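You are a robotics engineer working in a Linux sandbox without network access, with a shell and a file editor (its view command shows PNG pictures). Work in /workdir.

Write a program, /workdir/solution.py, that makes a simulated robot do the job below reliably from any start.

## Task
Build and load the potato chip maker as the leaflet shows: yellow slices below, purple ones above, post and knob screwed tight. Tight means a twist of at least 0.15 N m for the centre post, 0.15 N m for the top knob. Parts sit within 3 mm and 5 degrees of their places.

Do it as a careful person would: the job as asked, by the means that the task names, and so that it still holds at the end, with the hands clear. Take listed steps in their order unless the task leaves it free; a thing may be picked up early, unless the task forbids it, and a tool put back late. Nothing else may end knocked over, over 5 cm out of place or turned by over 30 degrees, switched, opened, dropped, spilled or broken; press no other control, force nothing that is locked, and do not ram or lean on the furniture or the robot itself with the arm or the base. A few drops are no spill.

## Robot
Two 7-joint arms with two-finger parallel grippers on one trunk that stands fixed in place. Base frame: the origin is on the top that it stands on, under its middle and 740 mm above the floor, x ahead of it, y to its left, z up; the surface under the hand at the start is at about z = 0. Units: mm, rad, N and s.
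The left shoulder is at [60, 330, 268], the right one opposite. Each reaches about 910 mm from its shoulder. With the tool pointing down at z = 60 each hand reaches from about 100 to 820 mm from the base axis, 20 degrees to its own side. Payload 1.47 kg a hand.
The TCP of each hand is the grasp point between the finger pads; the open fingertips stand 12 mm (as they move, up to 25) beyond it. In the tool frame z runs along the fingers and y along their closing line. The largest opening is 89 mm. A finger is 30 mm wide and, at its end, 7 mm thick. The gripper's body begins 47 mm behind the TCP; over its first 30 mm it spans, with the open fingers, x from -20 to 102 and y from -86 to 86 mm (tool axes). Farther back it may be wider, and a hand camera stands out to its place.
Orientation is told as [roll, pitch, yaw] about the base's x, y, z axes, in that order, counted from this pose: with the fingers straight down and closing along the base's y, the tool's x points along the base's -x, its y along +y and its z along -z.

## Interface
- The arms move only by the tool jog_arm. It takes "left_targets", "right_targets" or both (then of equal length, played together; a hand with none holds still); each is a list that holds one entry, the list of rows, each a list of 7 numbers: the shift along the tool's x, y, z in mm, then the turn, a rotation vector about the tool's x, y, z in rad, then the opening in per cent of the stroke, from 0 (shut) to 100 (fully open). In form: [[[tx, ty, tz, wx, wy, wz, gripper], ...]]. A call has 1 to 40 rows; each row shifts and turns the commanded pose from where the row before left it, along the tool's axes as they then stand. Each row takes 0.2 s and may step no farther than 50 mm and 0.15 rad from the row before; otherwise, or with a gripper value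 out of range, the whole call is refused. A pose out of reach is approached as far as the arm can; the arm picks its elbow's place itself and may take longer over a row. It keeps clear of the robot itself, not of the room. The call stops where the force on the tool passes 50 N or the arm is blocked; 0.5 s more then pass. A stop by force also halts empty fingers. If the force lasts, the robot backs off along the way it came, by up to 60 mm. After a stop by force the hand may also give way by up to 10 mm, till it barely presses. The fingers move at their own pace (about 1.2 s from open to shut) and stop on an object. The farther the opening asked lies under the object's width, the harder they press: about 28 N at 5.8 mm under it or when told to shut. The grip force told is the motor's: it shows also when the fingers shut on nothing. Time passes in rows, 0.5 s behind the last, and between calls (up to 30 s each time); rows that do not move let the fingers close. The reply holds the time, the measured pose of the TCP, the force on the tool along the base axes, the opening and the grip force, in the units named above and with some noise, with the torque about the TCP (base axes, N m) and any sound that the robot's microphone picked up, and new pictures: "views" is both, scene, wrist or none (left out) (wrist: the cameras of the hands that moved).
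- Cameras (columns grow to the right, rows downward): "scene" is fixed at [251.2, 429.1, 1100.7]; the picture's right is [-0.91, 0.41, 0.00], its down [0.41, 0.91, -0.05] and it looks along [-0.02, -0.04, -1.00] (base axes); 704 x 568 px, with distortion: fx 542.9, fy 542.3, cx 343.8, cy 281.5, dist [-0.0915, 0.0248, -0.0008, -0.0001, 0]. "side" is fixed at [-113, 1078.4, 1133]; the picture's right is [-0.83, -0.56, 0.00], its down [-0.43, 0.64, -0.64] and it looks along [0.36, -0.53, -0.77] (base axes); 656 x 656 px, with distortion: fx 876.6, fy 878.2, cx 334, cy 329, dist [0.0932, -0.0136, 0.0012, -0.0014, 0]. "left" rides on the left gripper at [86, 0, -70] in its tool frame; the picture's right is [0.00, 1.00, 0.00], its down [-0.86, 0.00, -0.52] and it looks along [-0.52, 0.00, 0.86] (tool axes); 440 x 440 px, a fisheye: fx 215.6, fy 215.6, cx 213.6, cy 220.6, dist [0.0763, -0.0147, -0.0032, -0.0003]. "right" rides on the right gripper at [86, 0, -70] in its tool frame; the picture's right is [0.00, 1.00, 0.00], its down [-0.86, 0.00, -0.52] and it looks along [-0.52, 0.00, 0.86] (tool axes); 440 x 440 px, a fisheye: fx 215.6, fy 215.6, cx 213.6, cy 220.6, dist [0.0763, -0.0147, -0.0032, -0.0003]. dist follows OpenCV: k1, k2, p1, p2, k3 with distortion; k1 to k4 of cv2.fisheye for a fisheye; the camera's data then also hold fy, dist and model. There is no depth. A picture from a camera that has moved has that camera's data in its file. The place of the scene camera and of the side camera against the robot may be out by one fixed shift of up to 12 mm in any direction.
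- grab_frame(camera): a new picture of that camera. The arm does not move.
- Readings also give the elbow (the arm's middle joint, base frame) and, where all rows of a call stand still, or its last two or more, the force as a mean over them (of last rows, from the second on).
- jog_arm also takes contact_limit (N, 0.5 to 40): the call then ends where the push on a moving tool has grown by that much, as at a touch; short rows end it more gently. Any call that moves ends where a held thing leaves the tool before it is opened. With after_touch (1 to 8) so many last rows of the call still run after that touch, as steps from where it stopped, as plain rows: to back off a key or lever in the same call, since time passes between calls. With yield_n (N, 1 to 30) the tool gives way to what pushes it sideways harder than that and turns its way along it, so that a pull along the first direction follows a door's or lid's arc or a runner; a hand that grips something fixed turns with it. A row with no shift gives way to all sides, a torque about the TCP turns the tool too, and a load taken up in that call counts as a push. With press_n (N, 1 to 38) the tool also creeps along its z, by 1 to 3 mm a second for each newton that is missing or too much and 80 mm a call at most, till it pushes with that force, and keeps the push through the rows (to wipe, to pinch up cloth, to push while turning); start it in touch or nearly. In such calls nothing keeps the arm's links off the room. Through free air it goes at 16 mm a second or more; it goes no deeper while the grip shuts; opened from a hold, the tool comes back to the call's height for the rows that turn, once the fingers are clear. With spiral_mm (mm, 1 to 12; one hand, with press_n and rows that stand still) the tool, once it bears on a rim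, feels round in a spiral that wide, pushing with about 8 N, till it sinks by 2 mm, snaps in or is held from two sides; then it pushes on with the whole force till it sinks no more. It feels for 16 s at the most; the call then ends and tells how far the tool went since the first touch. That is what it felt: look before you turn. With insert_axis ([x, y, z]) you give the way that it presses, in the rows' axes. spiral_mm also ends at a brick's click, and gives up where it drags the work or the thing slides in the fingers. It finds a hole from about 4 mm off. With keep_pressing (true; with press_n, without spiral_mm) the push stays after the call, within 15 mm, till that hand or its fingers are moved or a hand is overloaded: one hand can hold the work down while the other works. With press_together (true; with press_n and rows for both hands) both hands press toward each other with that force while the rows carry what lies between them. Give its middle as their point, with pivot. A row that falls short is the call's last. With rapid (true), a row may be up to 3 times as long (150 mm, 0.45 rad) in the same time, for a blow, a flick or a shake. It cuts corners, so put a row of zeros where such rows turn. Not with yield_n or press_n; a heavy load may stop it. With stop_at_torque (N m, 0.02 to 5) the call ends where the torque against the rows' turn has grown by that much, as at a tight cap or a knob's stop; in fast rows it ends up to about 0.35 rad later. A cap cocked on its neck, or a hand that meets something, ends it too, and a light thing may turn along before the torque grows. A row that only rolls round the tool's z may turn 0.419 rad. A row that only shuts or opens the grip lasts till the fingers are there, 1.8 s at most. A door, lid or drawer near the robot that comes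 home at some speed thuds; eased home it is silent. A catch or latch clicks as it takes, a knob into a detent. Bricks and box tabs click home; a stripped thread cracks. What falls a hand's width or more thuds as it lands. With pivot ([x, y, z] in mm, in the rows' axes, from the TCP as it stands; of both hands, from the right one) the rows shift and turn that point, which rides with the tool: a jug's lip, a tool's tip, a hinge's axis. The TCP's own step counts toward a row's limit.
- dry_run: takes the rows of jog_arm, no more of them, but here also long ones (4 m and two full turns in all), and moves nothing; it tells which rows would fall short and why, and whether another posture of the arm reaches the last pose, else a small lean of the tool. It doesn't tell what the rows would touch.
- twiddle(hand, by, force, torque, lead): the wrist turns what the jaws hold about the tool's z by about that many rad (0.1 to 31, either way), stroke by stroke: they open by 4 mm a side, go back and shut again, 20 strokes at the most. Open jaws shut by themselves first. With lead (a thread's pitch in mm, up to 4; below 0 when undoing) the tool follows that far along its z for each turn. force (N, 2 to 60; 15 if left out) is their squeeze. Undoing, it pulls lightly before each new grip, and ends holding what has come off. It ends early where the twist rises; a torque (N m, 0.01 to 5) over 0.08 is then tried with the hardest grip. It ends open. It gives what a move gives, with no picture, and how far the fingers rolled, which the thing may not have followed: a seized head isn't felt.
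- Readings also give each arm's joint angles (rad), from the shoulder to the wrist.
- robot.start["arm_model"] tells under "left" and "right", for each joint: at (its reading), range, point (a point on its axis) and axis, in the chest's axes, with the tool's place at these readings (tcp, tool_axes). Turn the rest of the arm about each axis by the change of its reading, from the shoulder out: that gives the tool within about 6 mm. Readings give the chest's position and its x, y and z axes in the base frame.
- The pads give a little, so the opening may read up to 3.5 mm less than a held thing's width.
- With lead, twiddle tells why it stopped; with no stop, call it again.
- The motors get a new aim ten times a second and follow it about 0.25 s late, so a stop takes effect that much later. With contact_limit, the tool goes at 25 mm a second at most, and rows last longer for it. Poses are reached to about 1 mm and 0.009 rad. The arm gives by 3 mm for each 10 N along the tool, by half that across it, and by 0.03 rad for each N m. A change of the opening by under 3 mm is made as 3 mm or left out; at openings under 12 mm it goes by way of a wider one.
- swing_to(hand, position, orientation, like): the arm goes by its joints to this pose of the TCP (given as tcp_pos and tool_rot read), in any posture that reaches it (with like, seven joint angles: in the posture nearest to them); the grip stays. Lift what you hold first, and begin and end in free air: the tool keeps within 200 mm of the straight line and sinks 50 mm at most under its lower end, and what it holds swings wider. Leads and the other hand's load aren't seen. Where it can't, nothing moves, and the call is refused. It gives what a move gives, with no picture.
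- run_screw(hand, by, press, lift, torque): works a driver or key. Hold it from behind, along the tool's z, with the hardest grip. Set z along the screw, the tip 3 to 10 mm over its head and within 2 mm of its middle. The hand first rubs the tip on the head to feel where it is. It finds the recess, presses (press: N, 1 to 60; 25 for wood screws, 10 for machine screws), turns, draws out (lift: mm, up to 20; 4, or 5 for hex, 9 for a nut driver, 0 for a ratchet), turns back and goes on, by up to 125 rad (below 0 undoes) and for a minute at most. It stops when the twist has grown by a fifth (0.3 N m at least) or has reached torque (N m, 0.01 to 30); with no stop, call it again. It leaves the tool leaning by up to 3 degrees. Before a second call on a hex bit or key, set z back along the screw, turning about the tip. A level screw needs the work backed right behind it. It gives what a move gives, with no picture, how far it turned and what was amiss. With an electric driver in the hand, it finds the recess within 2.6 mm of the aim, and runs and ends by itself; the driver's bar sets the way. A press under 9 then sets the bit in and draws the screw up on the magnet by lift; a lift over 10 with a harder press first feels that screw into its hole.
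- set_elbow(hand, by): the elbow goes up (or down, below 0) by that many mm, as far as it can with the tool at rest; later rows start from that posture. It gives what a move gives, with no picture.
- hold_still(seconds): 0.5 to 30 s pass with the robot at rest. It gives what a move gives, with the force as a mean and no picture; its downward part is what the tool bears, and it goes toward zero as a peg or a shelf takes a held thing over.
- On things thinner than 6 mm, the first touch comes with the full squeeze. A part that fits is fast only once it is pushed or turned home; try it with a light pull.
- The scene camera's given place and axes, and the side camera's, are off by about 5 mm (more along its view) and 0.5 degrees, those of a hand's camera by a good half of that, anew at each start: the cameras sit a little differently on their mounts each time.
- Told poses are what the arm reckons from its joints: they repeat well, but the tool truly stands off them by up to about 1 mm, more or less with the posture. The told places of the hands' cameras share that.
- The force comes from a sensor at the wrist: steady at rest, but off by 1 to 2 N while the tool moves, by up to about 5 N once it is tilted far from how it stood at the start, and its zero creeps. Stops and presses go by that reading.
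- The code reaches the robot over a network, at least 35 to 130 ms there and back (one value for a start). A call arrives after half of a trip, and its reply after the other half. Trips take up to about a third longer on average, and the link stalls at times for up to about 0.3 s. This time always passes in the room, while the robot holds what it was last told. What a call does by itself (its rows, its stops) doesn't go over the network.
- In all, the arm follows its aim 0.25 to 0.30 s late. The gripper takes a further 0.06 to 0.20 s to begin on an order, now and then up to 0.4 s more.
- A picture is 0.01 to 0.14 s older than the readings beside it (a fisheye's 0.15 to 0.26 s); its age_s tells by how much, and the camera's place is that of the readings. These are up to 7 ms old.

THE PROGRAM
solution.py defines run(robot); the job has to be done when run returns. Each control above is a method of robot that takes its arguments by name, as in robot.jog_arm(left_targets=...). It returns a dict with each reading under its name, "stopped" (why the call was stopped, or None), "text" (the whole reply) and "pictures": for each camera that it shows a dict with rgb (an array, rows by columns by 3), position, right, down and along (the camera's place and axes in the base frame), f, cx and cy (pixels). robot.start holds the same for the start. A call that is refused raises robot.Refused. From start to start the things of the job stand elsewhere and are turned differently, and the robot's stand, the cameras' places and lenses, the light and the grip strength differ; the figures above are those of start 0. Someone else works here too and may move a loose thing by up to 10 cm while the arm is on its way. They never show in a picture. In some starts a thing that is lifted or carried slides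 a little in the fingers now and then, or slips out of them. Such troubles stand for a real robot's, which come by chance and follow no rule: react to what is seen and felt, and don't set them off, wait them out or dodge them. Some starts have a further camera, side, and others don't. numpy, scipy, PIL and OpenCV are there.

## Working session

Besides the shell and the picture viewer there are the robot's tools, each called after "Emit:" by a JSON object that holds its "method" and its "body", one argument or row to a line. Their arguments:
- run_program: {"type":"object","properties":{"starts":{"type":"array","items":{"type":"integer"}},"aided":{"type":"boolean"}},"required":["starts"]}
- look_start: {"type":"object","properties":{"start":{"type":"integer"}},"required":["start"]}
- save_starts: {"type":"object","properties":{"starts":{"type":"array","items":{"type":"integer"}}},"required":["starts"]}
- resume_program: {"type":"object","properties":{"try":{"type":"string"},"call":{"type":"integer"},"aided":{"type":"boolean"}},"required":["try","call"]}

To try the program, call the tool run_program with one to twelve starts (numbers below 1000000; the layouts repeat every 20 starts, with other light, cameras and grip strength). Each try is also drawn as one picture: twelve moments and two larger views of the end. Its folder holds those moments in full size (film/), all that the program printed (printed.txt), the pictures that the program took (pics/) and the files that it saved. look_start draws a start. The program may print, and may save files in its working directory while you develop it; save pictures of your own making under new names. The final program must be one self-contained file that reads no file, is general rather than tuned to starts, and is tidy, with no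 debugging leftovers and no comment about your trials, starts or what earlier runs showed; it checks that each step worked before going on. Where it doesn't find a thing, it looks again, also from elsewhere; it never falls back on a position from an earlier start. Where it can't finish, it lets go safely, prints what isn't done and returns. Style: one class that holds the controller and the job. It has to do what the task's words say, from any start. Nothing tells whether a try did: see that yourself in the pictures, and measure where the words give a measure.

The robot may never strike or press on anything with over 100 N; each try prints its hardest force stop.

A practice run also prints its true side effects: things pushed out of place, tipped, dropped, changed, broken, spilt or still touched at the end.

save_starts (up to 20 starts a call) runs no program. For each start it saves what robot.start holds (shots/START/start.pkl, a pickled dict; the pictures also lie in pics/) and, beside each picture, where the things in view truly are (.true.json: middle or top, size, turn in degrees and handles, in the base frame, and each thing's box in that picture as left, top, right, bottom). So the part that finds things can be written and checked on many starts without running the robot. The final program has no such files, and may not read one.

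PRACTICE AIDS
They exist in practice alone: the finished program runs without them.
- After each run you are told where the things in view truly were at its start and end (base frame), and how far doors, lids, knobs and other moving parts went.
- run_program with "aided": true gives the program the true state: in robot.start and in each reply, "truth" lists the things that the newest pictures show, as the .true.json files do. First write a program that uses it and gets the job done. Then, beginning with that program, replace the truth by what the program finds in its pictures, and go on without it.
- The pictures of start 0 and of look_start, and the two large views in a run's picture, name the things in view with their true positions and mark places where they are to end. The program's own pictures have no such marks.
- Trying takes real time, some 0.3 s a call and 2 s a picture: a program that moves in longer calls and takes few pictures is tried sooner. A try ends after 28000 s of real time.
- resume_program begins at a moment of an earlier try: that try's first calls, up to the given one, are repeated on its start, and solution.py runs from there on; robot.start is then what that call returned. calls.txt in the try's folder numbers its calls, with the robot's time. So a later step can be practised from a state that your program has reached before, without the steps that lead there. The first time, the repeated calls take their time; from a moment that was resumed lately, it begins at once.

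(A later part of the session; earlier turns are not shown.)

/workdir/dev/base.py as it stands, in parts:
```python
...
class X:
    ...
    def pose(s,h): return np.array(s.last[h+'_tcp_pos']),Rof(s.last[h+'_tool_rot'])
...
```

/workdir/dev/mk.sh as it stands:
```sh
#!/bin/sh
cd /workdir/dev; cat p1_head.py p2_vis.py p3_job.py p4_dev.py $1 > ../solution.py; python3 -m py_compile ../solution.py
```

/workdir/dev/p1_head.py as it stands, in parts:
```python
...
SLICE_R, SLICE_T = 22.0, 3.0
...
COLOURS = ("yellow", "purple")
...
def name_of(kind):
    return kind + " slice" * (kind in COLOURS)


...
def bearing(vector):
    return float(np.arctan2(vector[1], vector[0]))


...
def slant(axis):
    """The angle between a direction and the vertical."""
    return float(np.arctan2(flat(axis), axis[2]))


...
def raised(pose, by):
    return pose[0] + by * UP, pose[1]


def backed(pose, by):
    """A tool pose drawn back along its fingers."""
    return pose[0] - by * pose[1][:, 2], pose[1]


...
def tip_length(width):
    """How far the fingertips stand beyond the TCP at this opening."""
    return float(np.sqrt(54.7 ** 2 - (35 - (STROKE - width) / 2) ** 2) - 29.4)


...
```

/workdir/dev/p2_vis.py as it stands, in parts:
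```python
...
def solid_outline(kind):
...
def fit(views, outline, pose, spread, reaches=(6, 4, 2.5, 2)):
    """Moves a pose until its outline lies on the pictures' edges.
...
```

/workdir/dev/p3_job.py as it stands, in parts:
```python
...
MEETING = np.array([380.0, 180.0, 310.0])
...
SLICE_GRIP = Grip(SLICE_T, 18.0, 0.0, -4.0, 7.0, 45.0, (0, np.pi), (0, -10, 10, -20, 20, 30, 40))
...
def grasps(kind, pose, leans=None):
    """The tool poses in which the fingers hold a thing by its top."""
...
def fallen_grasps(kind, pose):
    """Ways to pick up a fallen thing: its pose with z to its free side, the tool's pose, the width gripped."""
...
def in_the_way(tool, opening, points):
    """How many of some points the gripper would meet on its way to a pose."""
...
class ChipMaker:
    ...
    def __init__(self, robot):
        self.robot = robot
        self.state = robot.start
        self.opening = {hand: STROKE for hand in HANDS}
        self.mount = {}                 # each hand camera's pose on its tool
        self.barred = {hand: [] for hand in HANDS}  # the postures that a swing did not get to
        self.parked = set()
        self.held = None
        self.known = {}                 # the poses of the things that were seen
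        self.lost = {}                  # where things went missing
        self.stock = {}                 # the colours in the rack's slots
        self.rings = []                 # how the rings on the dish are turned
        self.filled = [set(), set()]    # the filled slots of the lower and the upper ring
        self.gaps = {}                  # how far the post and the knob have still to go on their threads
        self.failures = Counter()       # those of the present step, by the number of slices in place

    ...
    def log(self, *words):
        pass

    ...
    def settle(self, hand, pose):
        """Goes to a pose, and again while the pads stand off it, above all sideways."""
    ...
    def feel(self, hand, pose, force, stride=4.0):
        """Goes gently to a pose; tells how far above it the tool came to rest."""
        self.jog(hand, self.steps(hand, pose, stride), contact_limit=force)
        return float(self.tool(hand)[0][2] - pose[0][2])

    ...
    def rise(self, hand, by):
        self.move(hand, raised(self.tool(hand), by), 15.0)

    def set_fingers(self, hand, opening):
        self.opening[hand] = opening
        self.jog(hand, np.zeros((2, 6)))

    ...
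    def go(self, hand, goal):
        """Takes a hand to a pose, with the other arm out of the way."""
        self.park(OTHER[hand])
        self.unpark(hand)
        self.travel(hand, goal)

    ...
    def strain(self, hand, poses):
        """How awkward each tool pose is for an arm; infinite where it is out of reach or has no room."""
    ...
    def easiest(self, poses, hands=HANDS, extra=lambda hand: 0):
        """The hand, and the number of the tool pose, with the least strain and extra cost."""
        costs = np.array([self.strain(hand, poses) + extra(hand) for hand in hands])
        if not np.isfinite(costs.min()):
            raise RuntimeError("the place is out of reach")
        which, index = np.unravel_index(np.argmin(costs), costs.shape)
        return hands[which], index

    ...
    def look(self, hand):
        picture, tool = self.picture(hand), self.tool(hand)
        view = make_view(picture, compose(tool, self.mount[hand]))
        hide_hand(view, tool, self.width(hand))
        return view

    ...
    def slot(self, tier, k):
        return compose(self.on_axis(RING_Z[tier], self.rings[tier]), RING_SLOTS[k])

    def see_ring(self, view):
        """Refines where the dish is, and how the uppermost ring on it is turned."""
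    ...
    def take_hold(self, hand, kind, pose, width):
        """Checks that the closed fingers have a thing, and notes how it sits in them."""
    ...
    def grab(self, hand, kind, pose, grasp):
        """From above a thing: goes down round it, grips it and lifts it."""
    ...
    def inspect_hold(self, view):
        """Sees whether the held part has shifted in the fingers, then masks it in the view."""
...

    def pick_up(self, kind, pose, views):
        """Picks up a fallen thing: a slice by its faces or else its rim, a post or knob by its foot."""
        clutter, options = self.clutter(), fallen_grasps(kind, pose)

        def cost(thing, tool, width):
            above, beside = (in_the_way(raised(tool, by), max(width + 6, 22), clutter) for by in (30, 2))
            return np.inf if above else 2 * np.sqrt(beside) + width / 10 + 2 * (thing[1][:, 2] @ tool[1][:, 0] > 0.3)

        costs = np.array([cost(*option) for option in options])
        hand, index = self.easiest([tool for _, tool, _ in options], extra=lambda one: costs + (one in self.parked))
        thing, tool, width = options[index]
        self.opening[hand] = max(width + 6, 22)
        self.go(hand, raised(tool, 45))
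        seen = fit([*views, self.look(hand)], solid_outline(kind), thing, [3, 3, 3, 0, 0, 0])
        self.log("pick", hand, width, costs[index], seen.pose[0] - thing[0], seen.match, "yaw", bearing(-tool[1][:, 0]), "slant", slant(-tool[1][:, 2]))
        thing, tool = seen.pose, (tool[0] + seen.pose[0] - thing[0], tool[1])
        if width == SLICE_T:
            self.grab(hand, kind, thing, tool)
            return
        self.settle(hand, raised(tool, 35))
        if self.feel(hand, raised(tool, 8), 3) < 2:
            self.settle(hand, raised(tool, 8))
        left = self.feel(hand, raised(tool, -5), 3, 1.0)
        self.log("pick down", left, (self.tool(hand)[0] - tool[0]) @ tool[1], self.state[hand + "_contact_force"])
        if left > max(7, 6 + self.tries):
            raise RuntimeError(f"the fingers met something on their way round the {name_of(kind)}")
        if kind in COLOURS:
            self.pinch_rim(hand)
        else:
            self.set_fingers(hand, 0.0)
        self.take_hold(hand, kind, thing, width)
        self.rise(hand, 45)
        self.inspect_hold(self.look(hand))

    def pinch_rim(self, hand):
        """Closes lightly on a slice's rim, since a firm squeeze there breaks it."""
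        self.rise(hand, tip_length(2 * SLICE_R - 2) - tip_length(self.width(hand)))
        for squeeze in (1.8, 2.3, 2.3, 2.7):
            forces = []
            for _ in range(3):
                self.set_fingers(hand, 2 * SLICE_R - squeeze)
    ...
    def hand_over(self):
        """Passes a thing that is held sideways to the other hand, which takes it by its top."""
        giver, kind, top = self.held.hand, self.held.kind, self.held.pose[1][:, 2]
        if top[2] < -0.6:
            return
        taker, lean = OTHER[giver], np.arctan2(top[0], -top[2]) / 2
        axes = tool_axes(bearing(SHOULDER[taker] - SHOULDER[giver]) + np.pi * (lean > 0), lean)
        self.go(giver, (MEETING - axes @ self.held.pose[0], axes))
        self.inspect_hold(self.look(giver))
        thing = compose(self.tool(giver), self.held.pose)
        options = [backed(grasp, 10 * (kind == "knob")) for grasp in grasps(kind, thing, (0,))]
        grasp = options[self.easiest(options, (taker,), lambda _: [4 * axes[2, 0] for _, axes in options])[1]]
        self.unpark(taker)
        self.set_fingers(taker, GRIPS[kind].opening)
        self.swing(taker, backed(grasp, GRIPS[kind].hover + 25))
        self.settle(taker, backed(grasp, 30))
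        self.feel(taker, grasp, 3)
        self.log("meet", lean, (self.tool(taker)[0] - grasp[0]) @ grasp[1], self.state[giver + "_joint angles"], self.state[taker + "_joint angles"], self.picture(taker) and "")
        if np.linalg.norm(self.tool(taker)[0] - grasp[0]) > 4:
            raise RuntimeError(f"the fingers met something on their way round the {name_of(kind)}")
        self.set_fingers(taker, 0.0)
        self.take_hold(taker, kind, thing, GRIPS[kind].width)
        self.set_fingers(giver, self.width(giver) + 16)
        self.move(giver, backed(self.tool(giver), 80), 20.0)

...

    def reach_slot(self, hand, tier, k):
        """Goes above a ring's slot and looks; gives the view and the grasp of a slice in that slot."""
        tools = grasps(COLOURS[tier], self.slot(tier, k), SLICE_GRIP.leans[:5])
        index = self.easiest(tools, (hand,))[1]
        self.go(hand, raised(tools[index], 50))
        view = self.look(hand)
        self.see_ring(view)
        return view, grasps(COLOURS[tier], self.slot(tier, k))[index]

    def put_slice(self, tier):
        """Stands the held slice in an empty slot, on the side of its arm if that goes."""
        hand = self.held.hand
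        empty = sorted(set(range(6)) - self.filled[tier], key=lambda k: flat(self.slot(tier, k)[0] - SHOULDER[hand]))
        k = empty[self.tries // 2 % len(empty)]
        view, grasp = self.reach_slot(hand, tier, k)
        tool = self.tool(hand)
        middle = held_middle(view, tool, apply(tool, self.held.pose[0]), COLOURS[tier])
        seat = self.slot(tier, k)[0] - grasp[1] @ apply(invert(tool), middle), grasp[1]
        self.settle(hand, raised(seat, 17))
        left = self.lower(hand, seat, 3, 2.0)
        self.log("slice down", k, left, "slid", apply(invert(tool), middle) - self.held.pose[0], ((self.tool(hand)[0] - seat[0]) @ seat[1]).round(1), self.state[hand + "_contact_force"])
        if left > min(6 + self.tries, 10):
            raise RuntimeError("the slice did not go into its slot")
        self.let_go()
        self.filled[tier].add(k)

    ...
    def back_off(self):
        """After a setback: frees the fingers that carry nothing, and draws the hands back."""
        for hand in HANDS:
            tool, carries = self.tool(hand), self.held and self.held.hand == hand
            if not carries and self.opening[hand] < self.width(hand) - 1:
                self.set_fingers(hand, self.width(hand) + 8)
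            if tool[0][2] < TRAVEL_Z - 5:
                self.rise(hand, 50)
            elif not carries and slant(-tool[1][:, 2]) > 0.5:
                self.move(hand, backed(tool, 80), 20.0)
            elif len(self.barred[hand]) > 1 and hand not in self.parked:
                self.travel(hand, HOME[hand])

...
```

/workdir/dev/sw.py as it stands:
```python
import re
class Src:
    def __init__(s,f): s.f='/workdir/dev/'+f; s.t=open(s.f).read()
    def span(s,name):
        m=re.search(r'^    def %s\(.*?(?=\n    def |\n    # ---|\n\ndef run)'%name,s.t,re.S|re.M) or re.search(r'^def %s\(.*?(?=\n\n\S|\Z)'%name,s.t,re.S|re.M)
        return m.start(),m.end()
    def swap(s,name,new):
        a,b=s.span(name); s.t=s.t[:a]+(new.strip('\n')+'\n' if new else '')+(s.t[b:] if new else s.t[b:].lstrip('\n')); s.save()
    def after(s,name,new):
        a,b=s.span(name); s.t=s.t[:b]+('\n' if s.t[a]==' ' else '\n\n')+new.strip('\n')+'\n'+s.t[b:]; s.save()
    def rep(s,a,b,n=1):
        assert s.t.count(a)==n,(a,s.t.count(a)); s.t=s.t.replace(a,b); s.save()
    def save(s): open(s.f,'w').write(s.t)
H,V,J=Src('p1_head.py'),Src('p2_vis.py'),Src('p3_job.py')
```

```bash
cd /workdir; for s in 114 117 309; do echo == $s; grep -E "SETBACK|DROP|pinch|pick |meet|in hand (y|pu)|stray|sound" runs/037_start$s/log.txt | cut -c1-170 | head -60; done
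```

```text
== 114
[55 86.1] DROP yellow 0.0 [458.32 314.67 120.28]
[57 89.0] SETBACK the yellow slice slipped out of the fingers
[95 140.5] DROP yellow 0.07 [409.19 293.31 188.76]
[97 143.5] SETBACK the yellow slice slipped out of the fingers
[110 163.4] stray yellow [400.  280.1   0. ] []
[116 176.0] stray yellow [300.   323.57   0.  ] [(array([406.7, 288.2,  38.9]), 92, 1.0, np.float32(0.46))]
[122 189.5] stray yellow [400.   288.16   0.  ] []
[128 202.3] stray yellow [300.   323.57   0.  ] [(array([406.7, 288.2,  39.5]), 91, 1.0, np.float32(0.47))]
[128 202.3] stray truth [407.0, 289.0, 40.0] 8 -87.0 [15.0, 65.0]
[128 202.3] stray truth [407.0, 289.0, 40.0] 8 -87.0 [15.0, 65.0]
[131 210.7] pick left 3.0 0.3 [ 0.01 -0.01 -0.04] 0.38 yaw 1.6 slant 0.02
[490 801.8] DROP purple 0.06 [442.19 371.82 144.15]
[492 805.2] SETBACK the purple slice slipped out of the fingers
[503 823.9] stray purple [400.  355.9   0. ] [(array([423. , 370.6,  32.6]), 43, 0.89, np.float32(0.9))]
[503 823.9] stray truth [423.0, 370.0, 33.0] 53 -111.0 [14.0, 53.0]
[506 828.6] pick left 44.0 4.4 [-0.01 -0.11  0.35] 0.89 yaw -0.68 slant 0.0
[512 836.9] pick down -0.48 [-0.07 -0.05  5.48] [-0.3, -0.1, 0.7]
[516 840.6] pinch 1.8 42.4 [15.3, 0.1, 0.1] [-0.3, -0.2, 0.6] [416.2 376.   52.7] [ 0.  0. -1.]
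[518 842.7] in hand purple [-0.7  0.  11.2] [-0. -1.  0.] 0.95 0.05
[518 842.7] SETBACK the purple slice slipped out of the fingers
[530 862.5] stray purple [400.  376.3   0. ] [(array([422.7, 370.2,  31.1]), 43, 0.88, np.float32(0.78))]
[530 862.5] stray truth [423.0, 371.0, 33.0] 54 -110.0 [13.0, 53.0]
[533 867.4] pick left 44.0 4.4 [-0.35 -0.47  0.72] 0.62 yaw -0.76 slant 0.0
[543 879.0] pick down 0.61 [-0.1   0.33  4.39] [-0.3, -0.2, 0.3]
[547 882.9] pinch 1.8 41.6 [0.1, 0.0, 0.0] [-0.3, -0.2, 0.7] [416.3 376.3  52.3] [-0. -0. -1.]
[551 887.2] pinch 2.3 41.6 [0.0, 0.1, 0.1] [-0.3, -0.2, 0.6] [416.3 376.3  52.3] [-0. -0. -1.]
[555 891.5] pinch 2.3 41.6 [0.1, 0.0, 0.0] [-0.3, -0.2, 0.6] [416.3 376.3  52.3] [-0. -0. -1.]
[559 895.8] pinch 2.7 41.6 [0.0, 0.1, 0.0] [-0.2, -0.2, 0.6] [416.3 376.3  52.3] [-0. -0. -1.]
[560 897.0] SETBACK the fingers missed the slice's rim
[590 942.7] stray purple [328.99   3.25   0.  ] []
[596 955.3] stray purple [300.     3.25   0.  ] []
[602 967.8] stray purple [ 300.   -156.75    0.  ] []
[608 980.6] stray purple [300.   163.25   0.  ] [(array([431.5, 369.1,  20. ]), 7, 0.67, np.float32(0.9)), (array([421.3, 336.6,  50.7]), 79, 0.69, np.float32(0.61))]
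[614 993.6] stray purple [400.  369.1   0. ] [(array([431.7, 371. ,  16.1]), 12, 1.0, np.float32(0.84))]
[614 993.6] stray truth [431.0, 370.0, 19.0] 90 -98.0 [18.0, 21.0]
[614 993.6] stray truth [431.0, 370.0, 19.0] 90 -98.0 [18.0, 21.0]
[617 999.4] pick left 44.0 4.4 [-0.58 -0.26  1.34] 0.6 yaw 3.14 slant 0.0
[624 1008.1] pick down 4.65 [0.53 0.03 0.35] [-0.6, 0.2, 1.8]
[628 1012.2] pinch 1.8 41.9 [0.0, 0.0, 0.1] [0.0, 0.2, 1.0] [440.8 370.8  41.7] [ 0.  0. -1.]
[632 1016.6] pinch 2.3 41.9 [0.1, 0.0, 0.0] [0.0, 0.3, 0.9] [440.8 370.8  41.7] [ 0.  0. -1.]
[636 1020.9] pinch 2.3 41.9 [0.1, 0.1, 0.1] [0.1, 0.5, 1.0] [440.7 370.8  41.7] [ 0.  0. -1.]
[640 1025.2] pinch 2.7 41.6 [1.1, 1.4, 1.1] [0.1, 0.4, 1.0] [440.7 370.9  41.7] [ 0.  0. -1.]
[641 1026.3] SETBACK the fingers missed the slice's rim
[653 1044.9] stray purple [400.   370.99   0.  ] [(array([431.4, 371.9,  16.3]), 13, 1.0, np.float32(0.84))]
[653 1044.9] stray truth [431.0, 371.0, 19.0] 90 -97.0 [18.0, 21.0]
[656 1050.4] pick left 44.0 13.78 [ 0.23  0.19 -0.48] 0.64 yaw -2.49 slant 0.26
[661 1056.6] pick down 9.56 [-0.59  0.61 -4.53] [-1.2, 0.2, 1.3]
[661 1056.6] SETBACK the fingers met something on their way round the purple slice
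[673 1075.2] stray purple [400.   371.94   0.  ] [(array([431.4, 372.1,  16.2]), 12, 1.0, np.float32(0.84))]
[673 1075.2] stray truth [431.0, 371.0, 19.0] 90 -97.0 [18.0, 21.0]
[676 1080.5] pick left 44.0 21.37 [-0.7  -0.75  0.8 ] 0.58 yaw -2.88 slant 0.0
[685 1091.0] pick down 5.08 [-0.48  0.34 -0.08] [-0.7, 0.3, 1.2]
[689 1095.1] pinch 1.8 41.9 [0.8, 0.3, 0.4] [0.2, 0.3, 2.8] [439.1 373.3  42.5] [-0.  0. -1.]
[693 1099.4] pinch 2.3 41.9 [0.9, 0.9, 0.5] [0.3, 0.5, 2.5] [439.3 373.4  42.4] [-0. -0. -1.]
[697 1103.7] pinch 2.3 42.4 [0.5, 0.8, 0.2] [-0.6, 0.2, 1.5] [439.2 373.4  42.5] [-0. -0. -1.]
[701 1108.1] pinch 2.7 41.6 [0.3, 0.1, 0.6] [-0.5, -0.5, 3.5] [439.5 373.4  42.9] [-0. -0. -1.]
[702 1109.2] SETBACK the fingers missed the slice's rim
[733 1155.6] stray purple [329.01   2.71   0.  ] []
[739 1168.2] stray purple [300.     2.71   0.  ] []
[745 1180.6] stray purple [ 300.   -157.29    0.  ] []
== 117
[51 84.1] DROP yellow 0.2 [431.37  90.28 200.  ]
[53 87.5] SETBACK the yellow slice slipped out of the fingers
[65 105.7] stray yellow [400.  72.   0.] [(array([425.3, -41.9,   2.8]), 11, 1.0, np.float32(0.9))]
[71 118.7] stray yellow [400.   -41.87   0.  ] [(array([425.8, -40.6,   1.4]), 14, 1.0, np.float32(0.9))]
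[71 118.7] stray truth [425.0, -42.0, 1.0] 90 -96.0 [0.0, 3.0]
[71 118.7] stray truth [425.0, -42.0, 1.0] 90 -96.0 [0.0, 3.0]
[74 125.6] pick left 44.0 4.4 [0.01 0.04 0.19] 0.78 yaw 1.61 slant 0.0
[77 131.4] pick down 2.94 [-0.08 -0.07  2.06] [0.1, -0.4, 0.3]
[81 135.3] pinch 1.8 42.0 [1.4, 0.2, 0.5] [-0.3, 0.5, 2.8] [426.2 -31.7  26.2] [-0.  0. -1.]
[85 140.1] pinch 2.3 39.9 [0.9, 0.7, 1.3] [0.6, 0.1, 3.8] [426.9 -32.1  26.6] [-0. -0. -1.]
[89 144.4] pinch 2.3 42.3 [1.3, 0.7, 0.3] [-0.3, 0.4, 2.9] [426.3 -32.   25.9] [-0.  0. -1.]
[93 148.7] pinch 2.7 39.9 [2.4, 1.8, 2.3] [1.0, -0.1, 3.7] [426.1 -32.4  26.6] [-0. -0. -1.]
[94 149.8] SETBACK stopped in row 3 (left hand): the held thing left the tool; the commanded pose is now the measured one
[98 156.1] in hand yellow [0. 0. 0.] [-0.  0. -0.] 0.75 0.0
[98 156.1] SETBACK the yellow slice slipped out of the fingers
[130 202.8] stray yellow [ 362.79 -143.85    0.  ] [(array([424.3, -40.5,   4.3]), 14, 1.0, np.float32(0.89))]
[136 216.1] stray yellow [400.   -40.51   0.  ] [(array([423.9, -39.5,   1.7]), 14, 1.0, np.float32(0.89))]
[136 216.1] stray truth [423.0, -41.0, 1.0] 90 -92.0 [0.0, 3.0]
[136 216.1] stray truth [423.0, -41.0, 1.0] 90 -92.0 [0.0, 3.0]
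[139 222.8] pick left 44.0 4.4 [-0.15  0.04  0.51] 0.75 yaw 1.59 slant 0.0
[146 231.9] pick down 2.35 [-0.07  0.27  2.65] [0.0, -0.4, 0.2]
[150 235.8] pinch 1.8 42.0 [0.4, 0.2, 0.3] [0.6, 0.0, 2.8] [424.1 -34.8  26.2] [ 0.  0. -1.]
[154 241.1] pinch 2.3 42.7 [0.0, 0.2, 0.0] [0.6, -0.9, 2.3] [424.4 -34.4  26.2] [ 0.01  0.   -1.  ]
[158 245.4] pinch 2.3 42.3 [1.8, 1.3, 1.7] [-1.4, 0.1, 4.3] [423.2 -34.8  26. ] [ 0.    0.01 -1.  ]
[160 247.6] in hand yellow [ 1.2 -0.  12.5] [-0. -0.  0.] 1.0 0.01
[160 247.6] SETBACK the yellow slice slipped out of the fingers
[174 267.9] stray yellow [400.  -34.3   0. ] [(array([421.8, -39.8,   1.8]), 14, 1.0, np.float32(0.88))]
[174 267.9] stray truth [421.0, -41.0, 1.0] 90 -93.0 [0.0, 3.0]
[177 274.8] pick left 44.0 4.4 [-0.08  0.09  0.3 ] 0.71 yaw 1.6 slant 0.0
[180 280.7] pick down 2.69 [-0.   -0.06  2.31] [0.1, -0.3, 0.3]
[184 284.9] pinch 1.8 42.7 [2.1, 0.9, 1.5] [0.2, -0.4, 0.2] [421.4 -34.5  24.5] [-0.  0. -1.]
[186 287.1] in hand yellow [-3.3 -0.   3.3] [ 0.1 -8.5 -0. ] 0.76 0.86
[189 292.3] in hand yellow [-1.   0.   1.3] [ 0.1 -2.1 -0. ] 0.78 0.97
[196 305.7] meet -0.83 [-0.8  -0.29  0.47] [-0.131, -0.515, -0.002, 2.41, 0.827, 1.449, 1.246] [0.754, -0.038, 0.122, 2.065, 0.932, 0.632, 0.239] 
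[197 306.6] SETBACK the fingers missed the yellow slice
[202 315.6] in hand yellow [9.9 0.  8.6] [-0. -0.  0.] 1.0 0.02
[202 315.6] SETBACK the yellow slice slipped out of the fingers
[234 366.4] stray yellow [ 362.81 -144.81    0.  ] []
[240 379.4] stray yellow [ 300.   -144.81    0.  ] []
[251 401.4] stray yellow [ 300.   -304.81    0.  ] []
[257 414.1] stray yellow [300.    15.19   0.  ] [(array([387.1, 185.5,  22.1]), 2, 0.84, np.float32(0.9))]
[263 427.1] stray yellow [387.09 185.49   0.  ] [(array([387.2, 186.2,  22.1]), 9, 0.99, np.float32(0.9))]
[263 427.1] stray truth [387.0, 186.0, 19.0] 90 137.0 [18.0, 21.0]
[263 427.1] stray truth [387.0, 186.0, 19.0] 90 137.0 [18.0, 21.0]
[266 433.0] pick right 44.0 4.4 [ 0.56  0.44 -1.  ] 0.9 yaw -2.09 slant 0.0
[275 444.0] pick down 1.85 [-0.19 -0.03  3.15] [-0.1, -0.6, 0.5]
[279 447.9] pinch 1.8 42.0 [0.2, 0.0, 0.4] [-0.3, -1.5, 3.0] [385.5 182.5  44.6] [ 0. -0. -1.]
[283 452.8] pinch 2.3 41.6 [1.0, 0.1, 0.6] [-0.7, -1.4, 4.5] [385.8 182.4  44.8] [ 0. -0. -1.]
[287 457.1] pinch 2.3 42.0 [0.7, 1.4, 1.4] [0.3, -0.3, 1.7] [385.3 181.8  43.2] [ 0. -0. -1.]
[291 461.4] pinch 2.7 41.6 [1.2, 1.2, 0.6] [-0.8, -1.7, 3.5] [385.5 182.   44.7] [ 0.  0. -1.]
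[292 463.3] SETBACK the fingers missed the slice's rim
[311 493.6] stray yellow [387.16 186.24   0.  ] [(array([389.9, 187.8,  20. ]), 0, 0.97, np.float32(0.9))]
[311 493.6] stray truth [390.0, 187.0, 19.0] 90 142.0 [18.0, 21.0]
[314 499.6] pick left 44.0 4.4 [-0.32 -0.23 -0.78] 0.89 yaw 2.62 slant 0.0
[320 507.8] pick down 3.0 [-0.19  0.26  2.  ] [0.2, -0.2, 0.1]
[324 511.8] pinch 1.8 42.7 [0.7, 0.9, 1.1] [0.2, -0.4, 1.0] [381.6 192.   42.6] [ 0.  0. -1.]
[328 516.3] pinch 2.3 42.3 [1.5, 0.8, 1.3] [0.4, -0.4, 0.8] [381.6 192.   42.7] [ 0.  0. -1.]
[332 521.8] pinch 2.3 41.6 [0.1, 0.0, 0.6] [0.5, -0.1, 0.9] [382.2 191.6  44.3] [ 0.01 -0.   -1.  ]
[336 526.1] pinch 2.7 41.6 [0.0, 0.4, 0.2] [0.3, -0.2, 0.4] [382.2 191.6  44.3] [ 0.01 -0.01 -1.  ]
[337 527.3] SETBACK the fingers missed the slice's rim
== 309
[46 66.6] DROP yellow 0.11 [426.43 419.11 200.  ]
[48 69.7] SETBACK the yellow slice slipped out of the fingers
[60 87.5] stray yellow [400.  405.4   0. ] [(array([414.9, 427.9,  17.1]), 10, 0.86, np.float32(0.9))]
[60 87.5] stray truth [416.0, 427.0, 19.0] 90 -138.0 [18.0, 21.0]
[63 93.7] pick left 44.0 4.4 [ 0.06 -0.24  0.79] 0.78 yaw 3.14 slant 0.0
[69 102.0] pick down 3.67 [0.13 0.3  1.33] [-0.2, -0.1, 0.6]
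[73 105.9] pinch 1.8 42.4 [1.9, 1.5, 2.2] [0.2, 0.0, 0.6] [423.6 427.8  41.5] [ 0. -0. -1.]
[75 108.0] in hand yellow [-6.1 -0.1  4.5] [ 0.1  6.3 -0. ] 0.81 0.64
[78 112.4] in hand yellow [-0.8  0.1  1. ] [ 0.  -0.6  0. ] 0.83 0.94
[86 124.9] meet -0.84 [-0.64  0.28  0.97] [-0.18, -0.499, -0.002, 2.426, 0.827, 1.466, 1.187] [0.801, -0.035, 0.07, 2.061, 0.946, 0.642, 0.222] 
[87 125.9] SETBACK the fingers missed the yellow slice
[92 133.7] in hand yellow [0. 0. 0.] [ 0.  0. -0.] 0.77 0.0
[92 133.7] SETBACK the yellow slice slipped out of the fingers
[124 178.5] stray yellow [357.4  193.95   0.  ] []
[130 191.4] stray yellow [300.   193.95   0.  ] []
[136 204.3] stray yellow [300.    33.95   0.  ] [(array([500.6, -61.8,  -1.8]), 7, 0.98, np.float32(0.92))]
[142 217.6] stray yellow [400.   -61.78   0.  ] [(array([499. , -61.3,  -1.2]), 9, 1.0, np.float32(0.92))]
[142 217.6] stray truth [498.0, -62.0, 1.0] 90 -169.0 [0.0, 3.0]
[142 217.6] stray truth [498.0, -62.0, 1.0] 90 -169.0 [0.0, 3.0]
[145 223.3] pick left 44.0 4.4 [-0.8   0.08  0.62] 0.73 yaw 2.36 slant 0.0
[148 226.7] pick down 30.49 [ -0.12  -0.63 -25.49] [-0.9, 0.4, 0.2]
[148 226.7] SETBACK the fingers met something on their way round the yellow slice
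[162 249.1] stray yellow [400.   -61.25   0.  ] [(array([498.8, -61.4,  -1.9]), 9, 1.0, np.float32(0.95))]
[162 249.1] stray truth [498.0, -62.0, 1.0] 90 -169.0 [0.0, 3.0]
[165 255.1] pick left 44.0 4.4 [-0.95  0.14  0.76] 0.76 yaw 2.36 slant 0.0
[170 260.5] pick down 28.97 [ -0.46  -0.07 -23.97] [-1.7, 1.2, 0.7]
[170 260.5] SETBACK the fingers met something on their way round the yellow slice
[184 282.1] stray yellow [400.   -61.35   0.  ] [(array([499. , -60.9,  -2.8]), 9, 1.0, np.float32(0.95))]
[184 282.1] stray truth [498.0, -62.0, 1.0] 90 -169.0 [0.0, 3.0]
[187 288.4] pick left 44.0 4.4 [-1.22  0.05  1.34] 0.75 yaw 2.36 slant 0.0
[190 291.7] pick down 31.43 [  0.31  -0.31 -26.43] [-1.0, 0.9, 0.2]
[190 291.7] SETBACK the fingers met something on their way round the yellow slice
[222 338.3] stray yellow [357.35 194.3    0.  ] []
[228 351.0] stray yellow [300.  194.3   0. ] []
[234 363.7] stray yellow [300.  354.3   0. ] []
[240 376.4] stray yellow [300.   34.3   0. ] [(array([500.6, -61.8,  -2.1]), 7, 0.98, np.float32(0.91))]
[246 389.2] stray yellow [400.   -61.83   0.  ] [(array([498.9, -61.1,  -2.1]), 9, 1.0, np.float32(0.93))]
[246 389.2] stray truth [498.0, -62.0, 1.0] 90 -169.0 [0.0, 3.0]
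[246 389.2] stray truth [498.0, -62.0, 1.0] 90 -169.0 [0.0, 3.0]
[249 394.9] pick left 44.0 4.4 [-1.09  0.14  0.87] 0.73 yaw 2.36 slant 0.0
[252 398.3] pick down 30.35 [ -0.08   0.04 -25.35] [-0.1, 0.1, -0.1]
[252 398.3] SETBACK the fingers met something on their way round the yellow slice
[266 421.9] stray yellow [400.  -61.1   0. ] [(array([498.8, -61. ,  -2.2]), 9, 1.0, np.float32(0.94))]
[266 421.9] stray truth [498.0, -62.0, 1.0] 90 -169.0 [0.0, 3.0]
[269 427.6] pick left 44.0 4.4 [-1.17  0.03  1.03] 0.72 yaw 2.36 slant 0.0
[272 431.0] pick down 29.66 [  0.27   0.61 -24.66] [-0.7, 0.3, 0.0]
[272 431.0] SETBACK the fingers met something on their way round the yellow slice
[286 451.2] stray yellow [400.   -61.04   0.  ] [(array([499.1, -61.1,  -1.2]), 10, 1.0, np.float32(0.95))]
[286 451.2] stray truth [498.0, -62.0, 1.0] 90 -169.0 [0.0, 3.0]
[289 457.2] pick left 44.0 4.4 [-1.05  0.11  0.68] 0.72 yaw 2.36 slant 0.0
[292 461.0] pick down 29.04 [  0.37   0.51 -24.04] [-1.2, 0.4, -0.1]
[292 461.0] SETBACK the fingers met something on their way round the yellow slice
[325 508.2] stray yellow [357.01 194.51   0.  ] []
[331 520.9] stray yellow [300.   194.51   0.  ] []
[337 533.6] stray yellow [300.    34.51   0.  ] [(array([500. , -61.4,  -1.6]), 7, 1.0, np.float32(0.92))]
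[343 546.5] stray yellow [400.   -61.45   0.  ] [(array([499. , -61.1,  -1.6]), 10, 1.0, np.float32(0.93))]
[343 546.5] stray truth [498.0, -62.0, 1.0] 90 -169.0 [0.0, 3.0]
[343 546.5] stray truth [498.0, -62.0, 1.0] 90 -169.0 [0.0, 3.0]
[346 552.2] pick left 44.0 4.4 [-0.98 -0.    0.65] 0.72 yaw 2.36 slant 0.0
[351 557.1] pick down 29.4 [ -0.14   0.28 -24.4 ] [-0.2, 0.1, -0.3]
```

```bash
cd /workdir/dev; cp p3_job.py p3_v6.bak; cat > ed5.py <<'EOF'
from sw import *
J.rep('''        self.lost = {}                  # where things went missing
''','''        self.lost = {}                  # where things went missing
        self.spent = []                 # the grasps that have not got hold of a fallen thing
''')
J.swap('pick_up','''
    def pick_up(self, kind, pose, views):
        """Picks up a fallen thing: a slice by its faces or else its rim, a post or knob by its foot."""
        def cost(thing, tool, width):
            above, beside = (in_the_way(raised(tool, by), max(width + 6, 22), clutter) for by in (30, 2))
            toward_camera = thing[1][:, 2] @ tool[1][:, 0] > 0.3
            repeats = sum(max(tool[1][:, 0] @ axes[:, 0], 0) for _, axes in self.spent)
            return np.inf if above else 2 * np.sqrt(beside) + width / 10 + 2 * toward_camera + 2 * repeats

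        clutter = self.clutter()
        ground = max(clutter[np.linalg.norm(clutter - pose[0], axis=1) < 7, 2], default=0.0)
        options = fallen_grasps(kind, raised(pose, max(ground + SLICE_T / 2 - pose[0][2], 0)))
        costs = np.array([cost(*option) for option in options])
        hand, index = self.easiest([tool for _, tool, _ in options], extra=lambda one: costs + (one in self.parked))
        thing, tool, width = options[index]
        self.spent.append(tool)
        self.opening[hand] = max(width + 6, 22)
        self.go(hand, raised(tool, 45))
        seen = fit([*views, self.look(hand)], solid_outline(kind), thing, [3, 3, 3, 0, 0, 0])
        self.log("pick", hand, width, costs[index], seen.pose[0] - thing[0], seen.match, "yaw", bearing(-tool[1][:, 0]), "slant", slant(-tool[1][:, 2]))
        thing, tool = seen.pose, (tool[0] + seen.pose[0] - thing[0], tool[1])
        if width == SLICE_T:
            self.grab(hand, kind, thing, tool)
        else:
            self.settle(hand, raised(tool, 35))
            if kind in COLOURS:
                thing = self.pinch_rim(hand, kind, thing, tool)
            else:
                self.touch_down(hand, kind, tool)
                self.set_fingers(hand, 0.0)
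            self.take_hold(hand, kind, thing, width)
            self.rise(hand, 45)
            self.inspect_hold(self.look(hand))
        self.spent.clear()

    def touch_down(self, hand, kind, tool):
        """Lowers the open fingers round a lying thing until they touch what it lies on."""
        if self.feel(hand, raised(tool, 8), 3) < 2:
            self.settle(hand, raised(tool, 8))
        left = self.feel(hand, raised(tool, -5), 3, 1.0)
        self.log("pick down", left, (self.tool(hand)[0] - tool[0]) @ tool[1], self.state[hand + "_contact_force"])
        if left > max(7, 6 + self.tries):
            raise RuntimeError(f"the fingers met something on their way round the {name_of(kind)}")
''')
J.swap('pinch_rim','''
    def pinch_rim(self, hand, colour, pose, tool):
        """Lifts a slice a little by its rim, lightly since a firm squeeze there breaks it; gives its pose."""
        for opening in 2 * SLICE_R - np.array([0.7, 0.9, 0.9, 0.9, 1.3]):
            self.touch_down(hand, colour, tool)
            self.rise(hand, tip_length(opening) - tip_length(self.width(hand)) + 0.3)
            self.set_fingers(hand, opening)
            self.log("pinch", opening, self.width(hand), self.state[hand + "_gripper_force"], self.state[hand + "_contact_force"], self.tool(hand)[0][2] - tip_length(opening))
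            lift = 8 + self.feel(hand, raised(self.tool(hand), 8), 5)
            view = self.look(hand)
            lying, lifted = (fit([view], solid_outline(colour), raised(pose, by), [1, 1, 1, 0.05, 0, 0], (4, 3, 2))
                             for by in (0, lift))
            self.log("pinched", lift, lying.match, lifted.match, lying.pose[0] - pose[0], lifted.pose[0] - pose[0])
            if lifted.match > lying.match + 0.1:
                return lifted.pose
            self.set_fingers(hand, 2 * SLICE_R + 6)
            if lying.match < 0.4:
                break
        raise RuntimeError("the fingers missed the slice's rim")
''')
J.rep('''        options = [backed(grasp, 10 * (kind == "knob")) for grasp in grasps(kind, thing, (0,))]
''','''        if kind in COLOURS:  # the closing fingers are to push it into the other hand rather than out of it
            thing = thing[0] - 2 * axes[:, 2], thing[1]
        options = [backed(grasp, 10 * (kind == "knob")) for grasp in grasps(kind, thing, (0,))]
''')
J.rep('''            elif not carries and slant(-tool[1][:, 2]) > 0.5:
''','''            elif not carries and slant(-tool[1][:, 2]) > 0.5 and np.linalg.norm(tool[0] - MEETING) < 80:
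''')
J.rep('''    def reach_slot(self, hand, tier, k):
        """Goes above a ring's slot and looks; gives the view and the grasp of a slice in that slot."""
        tools = grasps(COLOURS[tier], self.slot(tier, k), SLICE_GRIP.leans[:5])
        index = self.easiest(tools, (hand,))[1]
        self.go(hand, raised(tools[index], 50))
        view = self.look(hand)
        self.see_ring(view)
        return view, grasps(COLOURS[tier], self.slot(tier, k))[index]
''','''    def slot_grasps(self, tier, k):
        return grasps(COLOURS[tier], self.slot(tier, k), SLICE_GRIP.leans[:5])

    def reach_slot(self, hand, tier, k):
        """Goes above a ring's slot and looks; gives the view and the grasp of a slice in that slot."""
        index = self.easiest(self.slot_grasps(tier, k), (hand,))[1]
        self.go(hand, raised(self.slot_grasps(tier, k)[index], 50))
        view = self.look(hand)
        self.see_ring(view)
        return view, self.slot_grasps(tier, k)[index]
''')
J.rep('''        k = empty[self.tries // 2 % len(empty)]
''','''        empty = [k for k in empty if np.isfinite(self.strain(hand, self.slot_grasps(tier, k)).min())] or empty
        k = empty[self.tries // 2 % len(empty)]
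''')
EOF
python3 ed5.py && sh mk.sh _h2.py && echo built; diff p3_v5.bak p3_v6.bak
```

```text
built
58a59,60
>     elif abs(normal[2]) > 0.975:  # it lies flat, where only level fingertips catch its rim
>         normal, leans = UP, (0,)
525c527
<     def find_stray(self, kind):
---
>     def find_stray(self, kind, first_sight=True):
551a554,555
>                 if first_sight and flat(fits[0].pose[0] - near) > 100:
>                     return self.find_stray(kind, first_sight=False)
560c564
<             above, beside = (in_the_way(raised(tool, by), max(width + 6, 22), clutter) for by in (30, 0))
---
>             above, beside = (in_the_way(raised(tool, by), max(width + 6, 22), clutter) for by in (30, 2))
590c594
<         """Closes on a slice's rim, a little more each time, since a firm squeeze there spoils it."""
---
>         """Closes lightly on a slice's rim, since a firm squeeze there breaks it."""
592c596
<         for opening in 2 * SLICE_R - np.arange(1.8, 6, 0.5):
---
>         for squeeze in (1.8, 2.3, 2.3, 2.7):
595c599
<                 self.set_fingers(hand, opening)
---
>                 self.set_fingers(hand, 2 * SLICE_R - squeeze)
597c601
<             self.log("pinch", opening, self.width(hand), forces, self.state[hand + "_contact_force"])
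---
>             self.log("pinch", squeeze, self.width(hand), forces, self.state[hand + "_contact_force"], self.tool(hand)[0], self.tool(hand)[1][2])
```

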